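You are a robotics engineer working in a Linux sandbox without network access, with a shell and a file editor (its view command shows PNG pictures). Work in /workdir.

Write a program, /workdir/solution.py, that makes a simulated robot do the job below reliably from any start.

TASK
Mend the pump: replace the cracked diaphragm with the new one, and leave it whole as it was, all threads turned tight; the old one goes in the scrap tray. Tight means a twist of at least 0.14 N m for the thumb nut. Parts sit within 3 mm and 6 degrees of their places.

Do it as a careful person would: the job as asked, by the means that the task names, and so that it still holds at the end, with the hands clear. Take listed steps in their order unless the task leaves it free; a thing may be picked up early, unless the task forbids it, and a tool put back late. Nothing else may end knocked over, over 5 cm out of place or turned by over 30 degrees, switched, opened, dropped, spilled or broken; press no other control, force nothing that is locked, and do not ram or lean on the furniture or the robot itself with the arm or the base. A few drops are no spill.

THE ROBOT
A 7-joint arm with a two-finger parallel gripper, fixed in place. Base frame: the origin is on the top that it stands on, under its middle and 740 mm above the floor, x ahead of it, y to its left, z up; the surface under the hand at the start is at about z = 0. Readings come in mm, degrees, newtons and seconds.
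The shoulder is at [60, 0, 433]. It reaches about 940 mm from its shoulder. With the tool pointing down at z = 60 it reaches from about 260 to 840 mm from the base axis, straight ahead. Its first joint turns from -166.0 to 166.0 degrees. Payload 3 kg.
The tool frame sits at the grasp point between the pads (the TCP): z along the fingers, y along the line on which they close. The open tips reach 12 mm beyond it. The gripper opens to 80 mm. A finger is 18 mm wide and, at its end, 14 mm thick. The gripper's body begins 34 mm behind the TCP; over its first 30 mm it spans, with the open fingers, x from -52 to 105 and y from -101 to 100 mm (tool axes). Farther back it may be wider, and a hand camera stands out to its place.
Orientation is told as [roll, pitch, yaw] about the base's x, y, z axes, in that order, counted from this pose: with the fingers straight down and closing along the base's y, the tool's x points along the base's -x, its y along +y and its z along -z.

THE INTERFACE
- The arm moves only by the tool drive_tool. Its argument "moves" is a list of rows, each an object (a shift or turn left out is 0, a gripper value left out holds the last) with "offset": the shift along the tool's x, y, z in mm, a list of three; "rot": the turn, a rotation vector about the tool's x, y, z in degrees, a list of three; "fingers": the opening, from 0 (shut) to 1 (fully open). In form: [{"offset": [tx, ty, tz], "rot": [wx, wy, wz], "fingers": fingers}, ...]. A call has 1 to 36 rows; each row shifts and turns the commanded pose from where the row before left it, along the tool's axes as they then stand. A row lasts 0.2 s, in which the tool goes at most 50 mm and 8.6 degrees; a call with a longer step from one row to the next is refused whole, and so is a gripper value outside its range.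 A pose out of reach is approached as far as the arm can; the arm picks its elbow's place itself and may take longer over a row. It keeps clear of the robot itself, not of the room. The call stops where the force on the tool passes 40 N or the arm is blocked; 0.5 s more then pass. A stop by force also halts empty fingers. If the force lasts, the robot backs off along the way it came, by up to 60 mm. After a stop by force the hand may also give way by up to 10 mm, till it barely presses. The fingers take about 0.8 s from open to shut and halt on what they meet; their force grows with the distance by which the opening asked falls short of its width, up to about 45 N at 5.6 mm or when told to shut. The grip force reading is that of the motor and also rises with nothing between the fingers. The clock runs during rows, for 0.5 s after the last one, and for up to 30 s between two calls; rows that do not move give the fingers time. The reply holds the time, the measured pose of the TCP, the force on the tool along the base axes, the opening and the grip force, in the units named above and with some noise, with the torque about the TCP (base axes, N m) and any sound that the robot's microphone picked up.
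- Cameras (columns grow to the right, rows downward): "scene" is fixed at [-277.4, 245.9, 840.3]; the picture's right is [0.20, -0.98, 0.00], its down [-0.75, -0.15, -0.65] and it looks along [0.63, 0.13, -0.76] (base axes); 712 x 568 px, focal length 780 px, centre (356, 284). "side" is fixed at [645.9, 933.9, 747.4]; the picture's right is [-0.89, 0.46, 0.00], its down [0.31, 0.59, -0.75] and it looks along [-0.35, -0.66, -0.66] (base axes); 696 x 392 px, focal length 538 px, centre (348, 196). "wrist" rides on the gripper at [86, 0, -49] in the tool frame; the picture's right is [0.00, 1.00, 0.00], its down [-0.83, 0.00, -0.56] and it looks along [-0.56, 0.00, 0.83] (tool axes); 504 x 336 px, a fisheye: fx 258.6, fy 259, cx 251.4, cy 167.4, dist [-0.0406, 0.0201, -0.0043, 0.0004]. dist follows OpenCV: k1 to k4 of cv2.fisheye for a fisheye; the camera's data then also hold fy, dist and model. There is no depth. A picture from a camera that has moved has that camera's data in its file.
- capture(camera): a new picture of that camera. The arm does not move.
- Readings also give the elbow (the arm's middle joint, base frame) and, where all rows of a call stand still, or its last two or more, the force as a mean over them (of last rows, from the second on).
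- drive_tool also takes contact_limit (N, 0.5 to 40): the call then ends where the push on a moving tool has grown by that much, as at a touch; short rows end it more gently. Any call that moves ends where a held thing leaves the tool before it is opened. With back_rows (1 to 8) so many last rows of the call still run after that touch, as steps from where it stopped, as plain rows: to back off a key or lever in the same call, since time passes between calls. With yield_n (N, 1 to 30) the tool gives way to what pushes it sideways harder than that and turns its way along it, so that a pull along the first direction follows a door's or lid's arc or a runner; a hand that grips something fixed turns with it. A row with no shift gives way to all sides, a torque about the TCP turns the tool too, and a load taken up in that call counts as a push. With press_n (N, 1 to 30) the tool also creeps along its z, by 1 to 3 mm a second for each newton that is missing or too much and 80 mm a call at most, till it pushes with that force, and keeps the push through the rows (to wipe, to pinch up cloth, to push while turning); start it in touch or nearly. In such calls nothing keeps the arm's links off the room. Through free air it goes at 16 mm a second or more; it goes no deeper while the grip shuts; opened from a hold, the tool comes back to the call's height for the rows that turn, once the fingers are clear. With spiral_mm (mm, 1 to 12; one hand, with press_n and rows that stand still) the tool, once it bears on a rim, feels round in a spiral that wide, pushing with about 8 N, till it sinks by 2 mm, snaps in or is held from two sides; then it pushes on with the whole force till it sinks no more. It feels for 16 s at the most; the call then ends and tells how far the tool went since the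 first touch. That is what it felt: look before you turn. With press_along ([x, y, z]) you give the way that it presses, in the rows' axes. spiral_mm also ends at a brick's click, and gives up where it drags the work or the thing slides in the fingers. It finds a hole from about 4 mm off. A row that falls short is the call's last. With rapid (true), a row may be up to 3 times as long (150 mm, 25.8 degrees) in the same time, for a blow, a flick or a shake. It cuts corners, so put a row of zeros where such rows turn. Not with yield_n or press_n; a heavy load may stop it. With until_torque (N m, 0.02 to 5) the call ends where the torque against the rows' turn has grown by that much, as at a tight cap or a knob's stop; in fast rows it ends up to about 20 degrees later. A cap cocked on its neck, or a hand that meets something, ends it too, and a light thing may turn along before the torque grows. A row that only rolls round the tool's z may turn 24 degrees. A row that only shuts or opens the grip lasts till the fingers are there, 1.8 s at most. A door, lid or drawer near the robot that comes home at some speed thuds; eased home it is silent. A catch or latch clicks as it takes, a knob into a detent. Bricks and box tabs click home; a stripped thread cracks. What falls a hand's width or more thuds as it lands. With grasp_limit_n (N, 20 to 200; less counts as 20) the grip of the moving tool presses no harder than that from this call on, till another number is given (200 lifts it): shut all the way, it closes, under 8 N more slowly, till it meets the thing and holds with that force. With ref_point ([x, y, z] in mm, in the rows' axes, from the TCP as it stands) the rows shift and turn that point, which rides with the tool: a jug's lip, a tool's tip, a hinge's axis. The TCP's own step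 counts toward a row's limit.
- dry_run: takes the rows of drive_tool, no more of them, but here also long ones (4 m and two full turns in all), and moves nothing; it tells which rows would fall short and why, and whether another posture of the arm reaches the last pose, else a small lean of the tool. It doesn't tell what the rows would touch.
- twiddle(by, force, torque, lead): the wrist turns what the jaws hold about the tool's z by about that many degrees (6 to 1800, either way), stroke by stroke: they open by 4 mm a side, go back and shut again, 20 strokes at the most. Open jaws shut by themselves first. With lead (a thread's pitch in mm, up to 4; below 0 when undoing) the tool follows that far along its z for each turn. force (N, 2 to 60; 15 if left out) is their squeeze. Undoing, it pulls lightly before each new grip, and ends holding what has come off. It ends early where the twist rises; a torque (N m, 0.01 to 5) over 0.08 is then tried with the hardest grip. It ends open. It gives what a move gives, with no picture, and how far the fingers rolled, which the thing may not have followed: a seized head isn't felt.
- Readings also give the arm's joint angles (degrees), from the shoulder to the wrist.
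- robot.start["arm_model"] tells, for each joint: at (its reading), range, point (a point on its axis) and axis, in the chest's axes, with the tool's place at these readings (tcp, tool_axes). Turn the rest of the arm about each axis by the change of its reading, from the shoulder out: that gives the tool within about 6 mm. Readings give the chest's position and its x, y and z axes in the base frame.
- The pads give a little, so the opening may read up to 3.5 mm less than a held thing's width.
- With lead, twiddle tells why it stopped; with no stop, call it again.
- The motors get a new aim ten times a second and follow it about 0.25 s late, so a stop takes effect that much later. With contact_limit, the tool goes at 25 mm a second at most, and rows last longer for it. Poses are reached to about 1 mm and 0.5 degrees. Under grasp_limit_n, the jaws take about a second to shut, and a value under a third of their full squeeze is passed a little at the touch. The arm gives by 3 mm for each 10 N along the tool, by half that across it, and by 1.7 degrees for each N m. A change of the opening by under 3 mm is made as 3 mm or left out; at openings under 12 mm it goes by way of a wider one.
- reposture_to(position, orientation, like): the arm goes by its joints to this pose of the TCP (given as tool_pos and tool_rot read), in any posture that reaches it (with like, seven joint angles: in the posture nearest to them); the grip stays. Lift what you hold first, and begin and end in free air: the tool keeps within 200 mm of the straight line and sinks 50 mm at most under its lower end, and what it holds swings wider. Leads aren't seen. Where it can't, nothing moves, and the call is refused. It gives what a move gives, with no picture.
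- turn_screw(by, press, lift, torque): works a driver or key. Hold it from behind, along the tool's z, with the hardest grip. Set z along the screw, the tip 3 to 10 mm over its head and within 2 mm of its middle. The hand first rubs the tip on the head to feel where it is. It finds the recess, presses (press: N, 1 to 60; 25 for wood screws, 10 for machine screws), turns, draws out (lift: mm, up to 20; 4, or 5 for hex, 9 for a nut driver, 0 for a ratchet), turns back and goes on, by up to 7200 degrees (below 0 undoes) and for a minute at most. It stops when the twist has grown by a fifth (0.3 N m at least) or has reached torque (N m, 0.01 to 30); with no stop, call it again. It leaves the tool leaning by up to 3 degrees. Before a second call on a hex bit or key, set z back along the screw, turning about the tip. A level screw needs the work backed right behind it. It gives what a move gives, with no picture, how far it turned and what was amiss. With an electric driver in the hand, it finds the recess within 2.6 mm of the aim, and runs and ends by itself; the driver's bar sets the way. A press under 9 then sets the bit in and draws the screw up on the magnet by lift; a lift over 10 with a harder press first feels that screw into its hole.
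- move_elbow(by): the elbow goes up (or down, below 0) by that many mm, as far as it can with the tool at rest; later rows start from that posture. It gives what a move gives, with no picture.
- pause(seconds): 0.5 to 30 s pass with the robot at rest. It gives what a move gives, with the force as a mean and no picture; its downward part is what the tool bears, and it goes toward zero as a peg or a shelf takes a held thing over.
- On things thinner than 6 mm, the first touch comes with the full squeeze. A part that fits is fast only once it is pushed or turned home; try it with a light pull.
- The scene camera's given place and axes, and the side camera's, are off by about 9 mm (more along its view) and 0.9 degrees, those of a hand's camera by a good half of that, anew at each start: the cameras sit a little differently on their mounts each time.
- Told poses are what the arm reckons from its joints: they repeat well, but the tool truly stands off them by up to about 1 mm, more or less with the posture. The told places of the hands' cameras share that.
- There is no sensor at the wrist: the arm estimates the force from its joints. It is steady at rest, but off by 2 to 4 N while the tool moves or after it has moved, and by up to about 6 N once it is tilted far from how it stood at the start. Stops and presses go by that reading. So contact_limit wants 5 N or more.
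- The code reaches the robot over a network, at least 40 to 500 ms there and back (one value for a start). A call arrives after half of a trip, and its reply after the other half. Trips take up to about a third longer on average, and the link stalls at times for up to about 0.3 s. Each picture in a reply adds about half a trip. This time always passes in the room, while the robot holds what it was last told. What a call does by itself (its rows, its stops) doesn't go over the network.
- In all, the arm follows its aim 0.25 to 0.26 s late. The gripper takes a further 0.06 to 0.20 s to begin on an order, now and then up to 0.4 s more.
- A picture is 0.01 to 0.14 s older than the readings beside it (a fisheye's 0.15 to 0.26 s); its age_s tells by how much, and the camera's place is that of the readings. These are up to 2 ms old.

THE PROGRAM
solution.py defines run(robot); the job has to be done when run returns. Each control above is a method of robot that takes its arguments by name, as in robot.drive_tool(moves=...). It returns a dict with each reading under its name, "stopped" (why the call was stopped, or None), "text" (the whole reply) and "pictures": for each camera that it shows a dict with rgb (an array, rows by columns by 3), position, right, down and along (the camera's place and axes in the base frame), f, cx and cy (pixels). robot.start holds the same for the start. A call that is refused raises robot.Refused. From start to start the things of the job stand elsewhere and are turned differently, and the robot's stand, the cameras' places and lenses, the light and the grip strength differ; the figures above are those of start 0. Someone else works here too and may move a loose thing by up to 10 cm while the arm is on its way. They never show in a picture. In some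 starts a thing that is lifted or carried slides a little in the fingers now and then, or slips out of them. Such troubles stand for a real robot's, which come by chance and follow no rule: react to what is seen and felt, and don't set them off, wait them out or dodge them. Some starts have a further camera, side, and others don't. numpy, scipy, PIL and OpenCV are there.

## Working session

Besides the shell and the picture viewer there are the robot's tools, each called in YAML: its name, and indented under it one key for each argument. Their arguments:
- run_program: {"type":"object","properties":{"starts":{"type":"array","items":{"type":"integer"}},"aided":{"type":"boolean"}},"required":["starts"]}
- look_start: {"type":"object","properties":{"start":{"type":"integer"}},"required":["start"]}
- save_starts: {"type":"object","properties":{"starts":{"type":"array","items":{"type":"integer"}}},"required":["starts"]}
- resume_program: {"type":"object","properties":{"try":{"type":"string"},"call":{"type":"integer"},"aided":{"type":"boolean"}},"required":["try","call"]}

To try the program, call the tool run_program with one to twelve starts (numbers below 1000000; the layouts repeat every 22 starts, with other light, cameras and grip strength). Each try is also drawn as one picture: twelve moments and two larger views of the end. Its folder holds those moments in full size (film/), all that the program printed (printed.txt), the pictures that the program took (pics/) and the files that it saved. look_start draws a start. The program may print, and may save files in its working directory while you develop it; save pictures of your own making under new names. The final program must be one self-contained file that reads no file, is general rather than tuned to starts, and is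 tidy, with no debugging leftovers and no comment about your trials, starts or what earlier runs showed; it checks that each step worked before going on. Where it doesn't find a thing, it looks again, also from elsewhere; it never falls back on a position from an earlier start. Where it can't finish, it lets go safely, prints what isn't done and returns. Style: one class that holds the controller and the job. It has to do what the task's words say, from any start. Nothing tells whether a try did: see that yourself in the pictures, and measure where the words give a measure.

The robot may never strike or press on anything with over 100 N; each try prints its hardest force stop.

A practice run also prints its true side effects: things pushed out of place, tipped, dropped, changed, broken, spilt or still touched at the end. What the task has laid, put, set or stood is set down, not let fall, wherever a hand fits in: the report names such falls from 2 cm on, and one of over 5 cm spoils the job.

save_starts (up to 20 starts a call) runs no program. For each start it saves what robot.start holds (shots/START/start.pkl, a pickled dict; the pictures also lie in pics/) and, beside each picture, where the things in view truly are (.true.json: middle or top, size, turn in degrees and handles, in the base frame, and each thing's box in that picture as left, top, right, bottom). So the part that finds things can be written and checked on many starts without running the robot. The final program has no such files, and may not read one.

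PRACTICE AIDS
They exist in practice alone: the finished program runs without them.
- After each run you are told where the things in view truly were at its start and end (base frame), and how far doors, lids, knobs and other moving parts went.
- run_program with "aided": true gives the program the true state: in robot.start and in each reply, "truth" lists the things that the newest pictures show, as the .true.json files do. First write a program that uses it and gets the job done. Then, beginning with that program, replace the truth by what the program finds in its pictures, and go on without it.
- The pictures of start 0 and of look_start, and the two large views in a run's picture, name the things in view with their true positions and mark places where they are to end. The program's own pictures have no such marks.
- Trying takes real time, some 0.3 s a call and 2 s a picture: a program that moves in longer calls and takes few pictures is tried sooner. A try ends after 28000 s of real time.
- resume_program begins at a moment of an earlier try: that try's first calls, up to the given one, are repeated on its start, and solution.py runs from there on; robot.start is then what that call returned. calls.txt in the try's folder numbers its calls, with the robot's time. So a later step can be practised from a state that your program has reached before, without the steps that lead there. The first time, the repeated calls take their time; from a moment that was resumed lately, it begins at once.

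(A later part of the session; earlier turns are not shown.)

```bash
cd /workdir && ls dev && wc -l dev/*.py && cat dev/build.sh && cat dev/geom.py dev/solid.py dev/parts.py
```

```text
aid.py
arm0.py
base.py
brief.py
build.sh
dbg.py
exp1.py
exp2.py
exp3.py
expA.py
geom.py
job.py
mont.py
motion.py
odd.py
parts.py
res.py
sh.py
sight.py
solid.py
tools.py
vt.py
    69 dev/aid.py
    63 dev/arm0.py
    53 dev/base.py
    13 dev/brief.py
    77 dev/dbg.py
    43 dev/exp1.py
    64 dev/exp2.py
    28 dev/exp3.py
    12 dev/expA.py
   161 dev/geom.py
   877 dev/job.py
    17 dev/mont.py
    75 dev/motion.py
     8 dev/odd.py
    74 dev/parts.py
    20 dev/res.py
    40 dev/sh.py
   268 dev/sight.py
   132 dev/solid.py
    28 dev/tools.py
    45 dev/vt.py
  2167 total
cd /workdir
cat dev/geom.py dev/solid.py dev/parts.py dev/sight.py dev/motion.py dev/job.py > solution.py
if [ "$1" = dev ]; then cat dev/dbg.py >> solution.py; else printf '\n\ndef run(robot):\n    PumpRepair(robot).work()\n' >> solution.py; fi
python3 -c "import solution"
import dataclasses
import functools
import itertools
import math
import re
from types import SimpleNamespace as Record

import cv2
import numpy as np
from scipy import ndimage
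from scipy.optimize import least_squares
from scipy.spatial.distance import cdist
from scipy.spatial.transform import Rotation

# ---------------------------------------------------------------- poses

UP = np.array([0.0, 0.0, 1.0])
FINGERS_DOWN = np.diag([-1.0, 1.0, -1.0])


def wrap(angle, period=360.0):
    return (angle + period / 2) % period - period / 2


def polar(radius, angle, z=0.0):
    return np.array([radius * math.cos(math.radians(angle)), radius * math.sin(math.radians(angle)), z])


def bearing(v):
    return math.degrees(math.atan2(v[1], v[0]))


def unit(v):
    return v / np.maximum(np.linalg.norm(v, axis=-1, keepdims=True), 1e-9)


def frame(place=(0, 0, 0), turn=(0, 0, 0)):
    """A 4 x 4 pose from a place and a rotation vector in degrees."""
    pose = np.eye(4)
    pose[:3, :3] = Rotation.from_rotvec(turn, degrees=True).as_matrix()
    pose[:3, 3] = place
    return pose


def level(place, yaw):
    return frame(place, (0, 0, yaw))


def hand_at(place, yaw, lean=0.0):
    """The tool pointing down; a positive lean tips the hand away from its camera's side."""
    pose = level(place, yaw) @ frame(turn=(0, lean, 0))
    pose[:3, :3] = pose[:3, :3] @ FINGERS_DOWN
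    return pose


def inverse(pose):
    out = np.eye(4)
    out[:3, :3] = pose[:3, :3].T
    out[:3, 3] = -pose[:3, :3].T @ pose[:3, 3]
    return out


def apply(pose, points):
    return np.asarray(points, float) @ pose[:3, :3].T + pose[:3, 3]


def shifted(pose, by):
    return frame(by) @ pose


def yaw_of(pose):
    return bearing(pose[:3, 1]) - 90.0


def tilt_of(pose):
    return angle_between(pose[:3, 2], UP)


def angle_between(a, b):
    return math.degrees(math.acos(np.clip(unit(a) @ unit(b), -1, 1)))


def turn_between(a, b):
    """The rotation vector, in degrees and in a's axes, that turns a into b."""
    return Rotation.from_matrix(a[:3, :3].T @ b[:3, :3]).as_rotvec(degrees=True)


def alike(a, b):
    return math.dist(a[:3, 3], b[:3, 3]) < 15 and np.linalg.norm(turn_between(a, b)) < 17


# ---------------------------------------------------------------- cameras

def colour_of(rgb):
    """Brightness and two hues of each pixel, against the picture's middling grey."""
    rgb = np.asarray(rgb, np.float32)[..., :3] + 3
    top = rgb.max(2)
    neutral = (rgb.min(2) > 0.75 * top) & (top > 60)
    rgb = rgb / (np.median(rgb[neutral], 0) if neutral.any() else 128)
    mean = rgb.mean(2)
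    return np.dstack([0.35 * np.log(mean), *(-np.diff(rgb, axis=2).transpose(2, 0, 1) / (mean + 0.1))])


def make_view(picture):
    pose = np.eye(4)
    u, _, vt = np.linalg.svd(np.array([picture['right'], picture['down'], picture['along']], float).T)
    pose[:3, :3] = u @ vt
    pose[:3, 3] = picture['position']
    return Record(colour=colour_of(picture['rgb']), pose=pose, hand=[], dist=picture.get('dist'),
                  focal=np.array([picture['f'], picture.get('fy', picture['f'])], float),
                  centre=np.array([picture['cx'], picture['cy']], float))


def fisheye_gain(view, theta):
    k, t = view.dist, theta * theta
    return 1 + t * (k[0] + t * (k[1] + t * (k[2] + t * k[3])))


def to_pixels(view, q):
    """Pixels of points given in the camera's own axes."""
    if view.dist is None:
        return view.centre + view.focal * q[..., :2] / np.maximum(q[..., 2:], 1e-3)
    r = np.hypot(q[..., 0], q[..., 1]) + 1e-9
    theta = np.arctan2(r, q[..., 2])
    return view.centre + view.focal * q[..., :2] * (theta * fisheye_gain(view, theta) / r)[..., None]


def to_rays(view, pixels):
    """Unit rays, in the camera's own axes, through pixels."""
    m = (np.asarray(pixels, float) - view.centre) / view.focal
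    if view.dist is None:
        return unit(np.concatenate([m, np.ones_like(m[..., :1])], -1))
    bent = theta = np.linalg.norm(m, axis=-1, keepdims=True) + 1e-9
    for _ in range(4):
        theta = bent / fisheye_gain(view, theta)
    return np.concatenate([m / bent * np.sin(theta), np.cos(theta)], -1)


def project(view, points):
    return to_pixels(view, apply(inverse(view.pose), points))


def sight_lines(view, pixels):
    return to_rays(view, pixels) @ view.pose[:3, :3].T


def on_plane(view, pixels, z):
    eye, rays = view.pose[:3, 3], sight_lines(view, pixels)
    return eye + rays * (z - eye[2]) / np.minimum(rays[..., 2:], -1e-3)


def sample(image, pixels):
    """Bilinear samples of an image at pixels of any shape; zero outside it."""
    flat = np.asarray(pixels, np.float32).reshape(-1, 2)
    count, width = len(flat), 1024
    grid = np.zeros((count // width + 1, width, 2), np.float32)
    grid.reshape(-1, 2)[:count] = flat
    out = cv2.remap(image, grid, None, cv2.INTER_LINEAR, borderMode=cv2.BORDER_CONSTANT)
    return out.reshape((-1,) + image.shape[2:])[:count].reshape(np.shape(pixels)[:-1] + image.shape[2:])


# ---------------------------------------------------------------- solids

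# Paints as (brightness, red against green, green against blue), all measured against the bench.
COLOURS = {'bench': (-0.02, 0, 0), 'grey': (-0.08, 0, 0), 'slate': (-0.17, 0, 0), 'black': (-0.4, 0, 0),
           'hole': (-0.55, 0, 0), 'white': (0.11, 0.03, 0.03), 'brown': (-0.2, 0.27, 0.25), 'brass': (-0.1, 0.3, 0.55),
           'yellow': (-0.1, 0.26, 0.88), 'orange': (-0.1, 0.86, 0.45), 'blue': (-0.2, -0.35, -0.63),
           'paper': (0.09, 0.05, 0.07), 'hand': (0, 0, 0)}
PAINTS = tuple(COLOURS)
PALETTE = np.array(list(COLOURS.values()))


def rod(paint, place, radius, length, turn=(0, 0, 0)):
    return paint, frame(place, turn), (radius, radius, length), True


def block(paint, place, half_x, half_y, height, yaw=0.0):
    return paint, level(place, yaw), (half_x, half_y, height), False


def solid(pieces):
    """Rods and blocks, each rising along its own z, gathered into one body."""
    paints, poses, sizes, rounds = zip(*pieces)
    return Record(paint=np.array([PAINTS.index(p) for p in paints]), pose=np.array(poses),
                  size=np.array(sizes, float), round=np.array(rounds))


def joined(placed):
    """One body from (body, pose) pairs."""
    return Record(paint=np.concatenate([b.paint for b, _ in placed]),
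                  pose=np.concatenate([pose @ b.pose for b, pose in placed]),
                  size=np.concatenate([b.size for b, _ in placed]),
                  round=np.concatenate([b.round for b, _ in placed]))


def cast(body, eye, rays):
    """For each ray: the distance to the body, the piece that is hit (-1 for none) and whether on an end face."""
    axes = body.pose[:, :3, :3].astype(np.float32)
    start = np.einsum('mj,mjk->km', eye - body.pose[:, :3, 3], axes).astype(np.float32)
    step = [rays.astype(np.float32) @ axes[:, :, k].T + np.float32(1e-7) for k in range(3)]
    size = body.size.T.astype(np.float32)

    def slab(k, low, high):
        a, b = (low - start[k]) / step[k], (high - start[k]) / step[k]
        return np.minimum(a, b), np.maximum(a, b)

    with np.errstate(divide='ignore', invalid='ignore'):
        z_in, z_out = slab(2, 0, size[2])
        (x_in, x_out), (y_in, y_out) = slab(0, -size[0], size[0]), slab(1, -size[1], size[1])
        a = step[0] ** 2 + step[1] ** 2
        middle = -(start[0] * step[0] + start[1] * step[1]) / a
        half = np.sqrt(size[0] ** 2 / a - ((start[0] * step[1] - start[1] * step[0]) / a) ** 2)
        side_in = np.where(body.round, middle - half, np.maximum(x_in, y_in))
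        side_out = np.where(body.round, middle + half, np.minimum(x_out, y_out))
        enter = np.maximum(side_in, z_in)
        enter = np.where((enter < np.minimum(side_out, z_out)) & (enter > 0), enter, np.inf)
    piece = enter.argmin(1)
    each = np.arange(len(rays))
    distance = enter[each, piece]
    return distance, np.where(np.isfinite(distance), piece, -1), z_in[each, piece] > side_in[each, piece]


def outlines(body, eye, spacing):
    """Points along the rims, edges and silhouettes of every piece, with their directions and pieces."""
    points, tangents, owners = [], [], []

    def line(a, b):
        count = int(np.linalg.norm(np.subtract(b, a)) / spacing)
        part = (np.arange(count)[:, None] + 0.5) / max(count, 1)
        return a + part * np.subtract(b, a), np.tile(unit(np.subtract(b, a)), (count, 1))

    for k, (pose, (sx, sy, height), is_round) in enumerate(zip(body.pose, body.size, body.round)):
        levels = (height,) if height < 0.5 else (0.0, height)
        if is_round:
            angle = np.linspace(0, 2 * np.pi, max(12, int(2 * np.pi * sx / spacing)), endpoint=False)
            ring = np.stack([np.cos(angle), np.sin(angle), 0 * angle], 1)
            curves = [(sx * ring + z * UP, ring[:, [1, 0, 2]] * [-1, 1, 0]) for z in levels]
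            seen_from = apply(inverse(pose), eye)
            spread = math.degrees(math.acos(min(1.0, sx / max(math.hypot(*seen_from[:2]), 1e-6))))
            feet = [polar(sx, bearing(seen_from) + sign * spread) for sign in (-1, 1)]
        else:
            feet = [np.array([sx * i, sy * j, 0.0]) for i, j in ((1, 1), (-1, 1), (-1, -1), (1, -1))]
            curves = [line(feet[i - 1] + z * UP, feet[i] + z * UP) for i in range(4) for z in levels]
        curves += [line(foot, foot + height * UP) for foot in feet]
        points.append(apply(pose, np.concatenate([c[0] for c in curves])))
        tangents.append(np.concatenate([c[1] for c in curves]) @ pose[:3, :3].T)
        owners.append(np.full(len(points[-1]), k))
    return np.concatenate(points), np.concatenate(tangents), np.concatenate(owners)


def visible_edges(view, body, pose, around=()):
    """The edges of a body at a pose that a view shows as a change of paint, with the other bodies around it.

    Each has a point in the body's frame, a pixel, a normal and the change of colour along that normal.
    """
    eye = view.pose[:3, 3]
    scene = joined([(body, pose), *around, *view.hand])
    spacing = max(1.0, 2.5 * np.linalg.norm(pose[:3, 3] - eye) / view.focal[0])
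    points, tangents, owner = outlines(joined([(body, pose)]), eye, spacing)
    pixels = project(view, points)
    along = unit(project(view, points + 0.2 * tangents) - pixels)
    normal = np.stack([-along[:, 1], along[:, 0]], 1)
    reach = np.linalg.norm(points - eye, axis=1)
    sides = [cast(scene, eye, sight_lines(view, pixels + s * 0.6 * normal)) for s in (-1, 1)]
    (far_a, piece_a, _), (far_b, piece_b, _) = sides
    paint_a, paint_b = (np.where(p < 0, 0, scene.paint[p]) for p in (piece_a, piece_b))
    keep = ((piece_a == owner) & (far_b > reach - 1.5)) | ((piece_b == owner) & (far_a > reach - 1.5))
    change = PALETTE[paint_b] - PALETTE[paint_a]
    keep &= (np.linalg.norm(change, axis=1) > 0.1) & (np.maximum(paint_a, paint_b) != PAINTS.index('hand'))
    keep &= np.all((pixels > 3) & (pixels < np.array(view.colour.shape[1::-1]) - 4), axis=1)
    return Record(point=apply(inverse(pose), points[keep]), pixel=pixels[keep], normal=normal[keep], change=change[keep])


def skeleton(body):
    """Points all over a body's edges."""
    if not hasattr(body, 'skeleton'):
        body.skeleton = outlines(body, 1e4 * UP, 6.0)[0]
    return body.skeleton


def rested(body, pose, top):
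    """The pose, raised or lowered until the body rests on a top."""
    return shifted(pose, (top - apply(pose, skeleton(body))[:, 2].min()) * UP)


def distances(body, points):
    """How far each point lies outside the body; below zero within it."""
    q = np.einsum('nmj,mjk->nmk', points[:, None] - body.pose[:, :3, 3], body.pose[:, :3, :3])
    across = np.where(body.round, np.hypot(q[..., 0], q[..., 1]) - body.size[:, 0],
                      (np.abs(q[..., :2]) - body.size[:, :2]).max(-1))
    return np.maximum(across, np.maximum(-q[..., 2], q[..., 2] - body.size[:, 2])).min(1)


# ---------------------------------------------------------------- the pump's parts (mm; origin in the middle of the underside)

LUGS = (90.0, 210.0, 330.0)
STUD_CIRCLE, NUT_HEAD = 40.0, 21.0


def lugged(paint, height, holes=True):
    pieces = [rod(paint, (0, 0, 0), 28.4, height)]
    for a in LUGS:
        pieces += [rod(paint, polar(STUD_CIRCLE, a), 7.5, height), block(paint, polar(32, a), 6, 5.2, height, a)]
        if holes:
            pieces += [rod('hole', polar(STUD_CIRCLE, a, z), 3.1, 0.05) for z in (-0.05, height)]
    return pieces


def diaphragm(paint):
    return solid(lugged(paint, 12) + [rod('white', polar(15, a + 180, 12), 7.3, 0.3) for a in LUGS])


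NUT = solid([rod('brass', (0, 0, 0), 5.75, 16.2), rod('brass', (0, 0, 16.2), 12.3, 9.8)]
            + [rod('hole', (0, 0, z), 2.1, 0.05) for z in (-0.05, 26)])
RING = solid([rod('orange', (0, 0, 0), 27, 4.6), rod('hand', (0, 0, 4.6), 23, 0.02)])
BARE_VALVE = solid(lugged('white', 12.2) + [rod('white', (0, 0, 12.2), 19, 4.45)]
                   + [rod('black', polar(12, a + 180, 16.65), 4.8, 0.05) for a in LUGS])
VALVE = joined([(BARE_VALVE, frame()), (RING, frame(12 * UP))])
HEAD = solid(lugged('black', 8) + [rod('black', (0, 0, 8), 23.3, 12.3), rod('black', (0, 0, 8), 21, 15)]
             + [rod('slate', (s * 22, 0, 14.7), 5.5, 24, (0, s * 90, 0)) for s in (-1, 1)]
             + [block('grey', (0, 0, 23), 13, 1.8, 0.05)])
MOTOR = solid([block('grey', (0, 0, 0), 70, 55, 5), rod('grey', (0, 0, 5), 36, 10), rod('black', (0, 0, 15), 29, 50)]
              + [(p, shifted(q, 65 * UP), s, r) for p, q, s, r in lugged('grey', 15, False)]
              + [rod('grey', polar(STUD_CIRCLE, a, 80), 2.5, 45) for a in LUGS])
OLD, NEW = diaphragm('brown'), diaphragm('blue')
TRAY = solid([block('yellow', (0, 0, 0), 75, 65, 4)] + [block('yellow', (s * 73, 0, 0), 2, 65, 28) for s in (-1, 1)]
             + [block('yellow', (0, s * 63, 0), 75, 2, 28) for s in (-1, 1)])
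LEAFLET = solid([('paper', frame(turn=(-28, 0, 0)), (210, 1.5, 301), False), block('hand', (0, 72, 0), 208, 70, 2)])
PUMP = joined([(MOTOR, frame()), (OLD, frame(80 * UP)), (VALVE, frame(92 * UP)), (HEAD, frame(109 * UP))]
              + [(NUT, frame(polar(STUD_CIRCLE, a, 118))) for a in LUGS])


@functools.lru_cache(maxsize=32)
def hand(opening):
    """The gripper with its wrist and camera, in the tool's frame."""
    pieces = [block('hand', (0, 0, -100), 32, 102, 66), block('hand', (-39, 0, -100), 14, 18, 66),
              block('hand', (0, 0, -250), 46, 46, 150), block('hand', (87, 0, -66), 19, 15, 32),
              block('hand', (50, 0, -70), 19, 10, 16)]
    for side in (-1, 1):
        pieces += [block('hand', (0, side * (opening / 2 + 7), -12), 9, 7, 24),
                   block('hand', (0, side * (opening / 2 + 17), -34), 11, 13, 22)]
    return solid(pieces)


@dataclasses.dataclass(eq=False)
class Thing:
    """Something loose on the bench, and what is known of where it is."""
    name: str
    body: Record
    paint: str                      # the patch of colour that gives it away
    across: tuple                   # the least and the most width of that patch
    height: float
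    seat: float = None              # the height of its underside in the whole pump
    repeat: float = 120.0           # the turn after which it looks the same
    lies: tuple = (0, 180)          # the tilts at which it comes to rest on a top
    lodges: tuple = (18, 38, 60, 142, 162)  # further tilts, on or against other things
    sure: float = 0.72              # the score of a fit that needs no second look
    width: float = 56.0
    grip: float = 14.2              # the height of the TCP over its underside
    sinks: float = 0.0              # how far it drops into its seat once let go
    elbow_room: float = 57.0
    pose: np.ndarray = None
    astray: bool = False            # its pose is no more than a guess
    fell: bool = False              # it has left the hand without being set down
    shunned: list = dataclasses.field(default_factory=list)  # grips that have failed
```

```bash
cd /workdir && cat dev/sight.py
```

```text
# ---------------------------------------------------------------- finding solids in pictures

ON_A_TOP = (30, 30, 0, 0, 0, 30)
LOOSE = (10, 10, 4, 6, 6, 10)
ADRIFT = (15, 15, 15, 20, 20, 20)
STAND_REACH, NO_LIMIT = 290.0, 1000.0


def blobs(view, paint, known=()):
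    """The middle pixel and the width in pixels of each patch of a paint that known bodies do not account for."""
    colour = cv2.GaussianBlur(view.colour, (0, 0), 0.8)
    if paint == 'black':
        mask = (colour[..., 0] < -0.23) & (np.abs(colour[..., 1:]).max(2) < 0.12)
    elif paint == 'white':
        bright = np.clip(128 + 250 * colour[..., 0], 0, 255).astype(np.uint8)
        mask = (bright > cv2.medianBlur(bright, 121) + 19.0) & (np.abs(colour[..., 1:]).max(2) < 0.12)
    else:
        hue, wanted = colour[..., 1:], np.array(COLOURS[paint][1:])
        strength = np.linalg.norm(hue, axis=2)
        mask = (strength > 0.6 * np.linalg.norm(wanted)) & (hue @ unit(wanted) > 0.975 * strength)
        mask &= (strength < 1.35 * np.linalg.norm(wanted)) & (colour[..., 0] > -0.6)
    if known and mask.any():
        scene, explained = joined([*known, *view.hand]), np.zeros_like(mask)
        rays = sight_lines(view, np.argwhere(mask)[:, ::-1])
        far, piece, _ = cast(scene, view.pose[:3, 3], rays)
        hit = np.array(PAINTS)[scene.paint[piece]]
        printed = (hit == 'paper') & (view.pose[2, 3] + far * rays[:, 2] > 35)
        explained[mask] = (piece >= 0) & ((hit == paint) | (hit == 'hand') | printed)
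        mask &= ~ndimage.binary_dilation(explained, iterations=3)
    mask = cv2.morphologyEx(mask.astype(np.uint8), cv2.MORPH_CLOSE, np.ones((3, 3), np.uint8))
    _, _, stats, middles = cv2.connectedComponentsWithStats(mask)
    return [(m, 2 * math.sqrt(area / math.pi)) for m, area in zip(middles[1:], stats[1:, cv2.CC_STAT_AREA]) if area >= 12]


def sized(view, place, pixels, across):
    """Tells whether a width in pixels is, at a place, within a range of mm."""
    return across[0] < pixels * np.linalg.norm(place - view.pose[:3, 3]) / view.focal[0] < across[1]


def patches(view, paint, z, across, known=()):
    """Where patches of a paint and of a size lie, if they are at a height."""
    places = [(on_plane(view, pixel, z), width) for pixel, width in blobs(view, paint, known)]
    return [place for place, width in places if sized(view, place, width, across)]


def crossings(views, paint, across, known):
    """The points where two views' lines of sight to patches of a paint and of a size meet."""
    eyes, found = [view.pose[:3, 3] for view in views], []
    for pair in itertools.product(*(blobs(view, paint, known) for view in views)):
        a, b = (sight_lines(view, pixel) for view, (pixel, _) in zip(views, pair))
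        far = np.linalg.lstsq(np.stack([a, -b], 1), eyes[1] - eyes[0], rcond=None)[0]
        p, q = eyes[0] + far[0] * a, eyes[1] + far[1] * b
        if (math.dist(p, q) < across[1] / 4 and -10 < p[2] < 175
                and all(sized(view, p, width, (0.7 * across[0], across[1])) for view, (_, width) in zip(views, pair))):
            found.append((p + q) / 2)
    return found


def best_shift(view, edges, reach):
    """The shift in pixels that lays the edges best on the picture, and how well."""
    if len(edges.pixel) < 12:
        return np.zeros(2), 0.0
    if not hasattr(view, 'slope'):
        view.slope = np.stack(np.gradient(cv2.GaussianBlur(view.colour, (0, 0), 1.6), axis=(1, 0)), 2)
    few = slice(None, None, len(edges.pixel) // 160 + 1)
    steps = np.arange(-reach, reach + 1, 2)
    shifts = np.stack(np.meshgrid(steps, steps), -1).reshape(-1, 2)
    at = np.clip(np.rint(edges.pixel[few]).astype(int)[:, None] + shifts, 0, np.array(view.colour.shape[1::-1]) - 1)
    wanted = edges.change[few] / (edges.change[few] ** 2).sum(1, keepdims=True)
    match = np.einsum('nsjk,nj,nk->ns', view.slope[at[..., 1], at[..., 0]], edges.normal[few], wanted, optimize=True)
    score = np.clip(match / 0.12, -0.5, 1).mean(0)
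    return shifts[score.argmax()], score.max()


def trace(view, edges, reach, shift=(0, 0)):
    """For each edge: the pixel along its normal where the picture shows its change of colour, and how clearly."""
    steps = np.arange(-reach - 3, reach + 3.1, 0.5)
    colours = sample(view.colour, (edges.pixel + shift)[:, None] + steps[:, None] * edges.normal[:, None])
    signal = np.einsum('nsk,nk->ns', colours, edges.change / (edges.change ** 2).sum(1, keepdims=True))
    rise = 6.0 * ndimage.gaussian_filter1d(signal, 1.6, axis=1, order=1, mode='nearest')
    peak = 6 + (np.sqrt(np.maximum(rise, 0)) * (1 - 0.3 * (steps / reach) ** 2))[:, 6:-6].argmax(1)
    before, at, after = (rise[np.arange(len(peak)), peak + k] for k in (-1, 0, 1))
    fine = np.clip(0.5 * (before - after) / np.minimum(before - 2 * at + after, -1e-6), -1, 1)
    return edges.pixel + shift + (steps[peak] + 0.5 * fine)[:, None] * edges.normal, np.clip(2.5 * at - 0.25, 0, 1)


def fit(views, body, pose, around=(), freedom=ON_A_TOP, reaches=(5, 3, 2), mount_freedom=(0,) * 6, roam=0):
    """Fits a body's pose, and on request the camera's mount, to the edges in views.

    The freedoms are the likely shifts and turns in mm and degrees. The score is the share of edges that are borne out;
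    the weight also counts how many they are.
    """
    sigma = np.array([*freedom, *mount_freedom], float)
    free = np.flatnonzero(sigma)

    def unpack(values):
        x = np.zeros(12)
        x[free] = values
        moved = frame(turn=x[3:6]) @ pose
        moved[:3, 3] = pose[:3, 3] + x[:3]
        return moved, frame(x[6:9], x[9:])

    def gaps(values):
        moved, mount = unpack(values)
        return np.concatenate([((to_pixels(view, apply(inverse(view.pose @ mount) @ moved, edges.point)) - target)
                                * edges.normal).sum(1) for view, edges, target, _ in traces])

    values, score = np.zeros(len(free)), 0.0
    for reach in reaches:
        moved, mount = unpack(values)
        traces = []
        for view in views:
            edges = visible_edges(Record(**{**vars(view), 'pose': view.pose @ mount}), body, moved, around)
            shift = best_shift(view, edges, roam)[0] if roam else (0, 0)
            traces.append((view, edges, *trace(view, edges, reach, shift)))
        clear, roam = np.concatenate([t[3] for t in traces]), 0
        if len(clear) < 15:
            return Record(pose=moved, mount=mount, score=0.0, weight=0.0)
        values = least_squares(lambda v: np.concatenate([clear * gaps(v), v / sigma[free]]), values, loss='cauchy',
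                               f_scale=0.25 * reach, x_scale=sigma[free], max_nfev=12).x
        score = float(np.mean(clear * (np.abs(gaps(values)) < 1.5)))
    moved, mount = unpack(values)
    return Record(pose=moved, mount=mount, score=score, weight=max(0.0, score - 0.4) * len(clear))


def best_of(fits):
    return max(fits, key=lambda found: found.weight, default=Record(pose=None, score=0.0, weight=0.0))


def search(views, body, guesses, around=(), roam=14, freedom=ON_A_TOP):
    """The best fit of a body in one or two views, starting from rough guesses of its pose."""
    ranked = []
    for pose in guesses:
        merit, moves, place = 0.0, [], pose[:3, 3]
        for view in views:
            edges = visible_edges(view, body, pose, around)
            shift, score = best_shift(view, edges, roam)
            merit += score * len(edges.pixel) ** 0.4
            if score > 0:
                moves.append(on_plane(view, project(view, place) + shift, place[2]) - place)
        if merit > 0.5:
            ranked.append((merit, shifted(pose, np.mean(moves, 0))))
    ranked.sort(key=lambda entry: -entry[0])
    return best_of(fit(views, body, pose, around, freedom, roam=6 * (len(views) - 1)) for _, pose in ranked[:4 * len(views)])


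def pump_in(view):
    """The best fit of the whole pump in a view, found by its triangle of brass nuts."""
    guesses, side = [], STUD_CIRCLE * math.sqrt(3)
    for a, b in itertools.permutations(patches(view, 'brass', 139, (14, 48)), 2):
        if abs(np.linalg.norm(b - a) - side) < 12:
            middle = (a + b) / 2 + polar(STUD_CIRCLE / 2, bearing(b - a) + 90, -139)
            guesses += [level(middle, bearing(b - a) + turn) for turn in (0, 120, 240)]
    return search([view], PUMP, guesses, roam=8)


def bench_colours(view, points, around):
    """The colours at points of the bench, and which of the points the view shows."""
    eye = view.pose[:3, 3]
    flat = points.reshape(-1, 3)
    pixels = project(view, flat)
    shown = np.all((pixels > 2) & (pixels < 2 * view.centre - 2), axis=1)
    shown &= np.linalg.norm((pixels - view.centre) / view.focal, axis=1) < 1.0
    shown[shown] = cast(joined([*around, *view.hand]), eye, unit(flat[shown] - eye))[1] < 0
    return sample(view.colour, pixels).reshape(points.shape), shown.reshape(points.shape[:-1])


def free_bench(views, centre, around):
    """For each degree round a centre: how far plain bench goes, and how far off something tall and unknown stands."""
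    cell, extent = 4.0, 440.0
    steps = np.arange(-extent, extent + 1, cell)
    points = centre + np.stack([*np.meshgrid(steps, steps), np.zeros((len(steps),) * 2)], -1)
    seen, plain, coloured = (np.zeros(points.shape[:2], bool) for _ in range(3))
    for view in views:
        colour, shown = bench_colours(view, points, around)
        shown = ndimage.binary_erosion(shown, iterations=3)
        rough = np.linalg.norm(np.gradient(cv2.GaussianBlur(colour, (0, 0), 0.8), axis=(0, 1)), axis=(0, 3)) > 0.017
        hue = np.abs(colour[..., 1:]).max(2)
        seen |= shown
        plain |= shown & ~rough & (colour[..., 0] > -0.26) & (hue < 0.12)
        coloured |= shown & (hue > 0.14)
    for body, pose in around:
        shadow = 50 if body is TRAY else 28
        near = np.linalg.norm(points - pose[:3, 3] * [1, 1, 0], axis=2) < 150
        seen[near] &= distances(joined([(body, pose)]), points[near] + UP) > shadow
    radii = np.arange(92.0, extent, cell / 2)
    rays = np.array([polar(1, a)[:2] for a in range(360)])[:, None] * radii[:, None]
    column, row = np.rint((rays + extent) / cell).astype(int).transpose(2, 0, 1)
    barred = (seen & ~plain)[row, column]
    first, each = np.where(barred.any(1), barred.argmax(1), len(radii) - 1), np.arange(360)
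    low = ndimage.binary_dilation(coloured, iterations=5)[row, column][each, first] | ~barred.any(1)
    low |= np.linalg.norm(centre[:2] + rays[each, first], axis=1) < STAND_REACH
    return [ndimage.median_filter(limit, 9, mode='wrap') for limit in (radii[first], np.where(low, NO_LIMIT, radii[first]))]


def margin(limits, centre, points):
    """How far within such limits round a centre each point lies."""
    x, y = np.moveaxis(points[..., :2] - centre[:2], -1, 0)
    return limits[np.rint(np.degrees(np.arctan2(y, x))).astype(int) % 360] - np.hypot(x, y)


def outline(limits, centre):
    """The points of the bench at such limits round a centre."""
    return centre + np.array([polar(limit, angle) for angle, limit in enumerate(limits)])


def leaflet_in(views, pump, walls, around):
    """The best fit of the leaflet in views, starting from the straight wall behind the pump."""
    x, y, _ = apply(inverse(pump), outline(walls, pump[:3, 3])[walls < NO_LIMIT]).T
    behind = np.abs(x) < 0.6 * y
    if behind.sum() < 15:
        return best_of([])
    slope, gap = np.polyfit(x[behind], y[behind], 1)
    foot = x[np.abs(y - slope * x - gap) < 12]
    middles = (foot.min(initial=0) + foot.max(initial=0)) / 2 + np.array([0, -25, 25])
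    guesses = [pump @ level((middle, gap + slope * middle + 15, 0), bearing((1, slope))) for middle in middles]
    return best_of(fit(views, LEAFLET, guess, around, reaches=(10, 6, 3, 2)) for guess in guesses)


def resting_poses(item, place):
    """The ways in which a thing may lie on the bench with its middle over a place."""
    return [rested(item.body, level(place, yaw) @ frame(turn=(tip, 0, 0)) @ frame(-item.height / 2 * UP), 0)
            for tip in item.lies for yaw in (range(0, 360, 20) if tip % 180 else np.arange(0, item.repeat, 10))]


def any_poses(item, middle):
    """The ways in which a part may have lodged with its middle at a point."""
    turns = [(tip, 0, 0) for tip in {0, 180} & {*item.lies}] + [polar(tip, way) for tip in item.lodges for way in range(0, 360, 45)]
    return [frame(middle, turn) @ level(-item.height / 2 * UP, spin) for turn in turns for spin in np.arange(0, item.repeat, 24)]


def lodged(views, item, around):
    """Fits, in two views, of a part that lies on or against other things."""
    others = joined(around)
    for middle in crossings(views, item.paint, item.across, around)[:4]:
        if distances(others, middle[None])[0] < item.elbow_room:
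            found = search(views, item.body, any_poses(item, middle), around, roam=10, freedom=ADRIFT)
            if found.score > 0 and distances(others, apply(found.pose, skeleton(item.body))).min() < 4:
                found.weight *= 0.8
                yield found


def squared(item, pose):
    """A found pose, freed of a slight tilt and counted in the way round that is nearest to the thing's last."""
    if tilt_of(pose) < 4:
        pose = level(pose[:3, 3], yaw_of(pose))
    if item.pose is None:
        return pose
    return pose @ frame(turn=item.repeat * round(wrap(yaw_of(item.pose) - yaw_of(pose)) / item.repeat) * UP)


def face_up(item):
    """The thing's pose, or if it lies upside down the frame that has its z out of the other face."""
    return item.pose if tilt_of(item.pose) < 90 else item.pose @ frame(item.height * UP, (0, 180, 0))


def correction(item, pose, seen):
    """The shift and the turn about the vertical that bring a thing's pose to where it is seen."""
    if item.body is not NUT:
        spin = wrap(yaw_of(seen) - yaw_of(pose))
    else:
        spin = wrap(bearing(seen[:3, 2]) - bearing(pose[:3, 2])) if 30 < tilt_of(pose) < 150 else 0.0
    before, after = (apply(p, (NUT_HEAD if item.body is NUT else item.height / 2) * UP) for p in (pose, seen))
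    if abs(after[2] - before[2]) < 1.5:
        after[2] = before[2]
    return level(after, spin) @ frame(-before)
```

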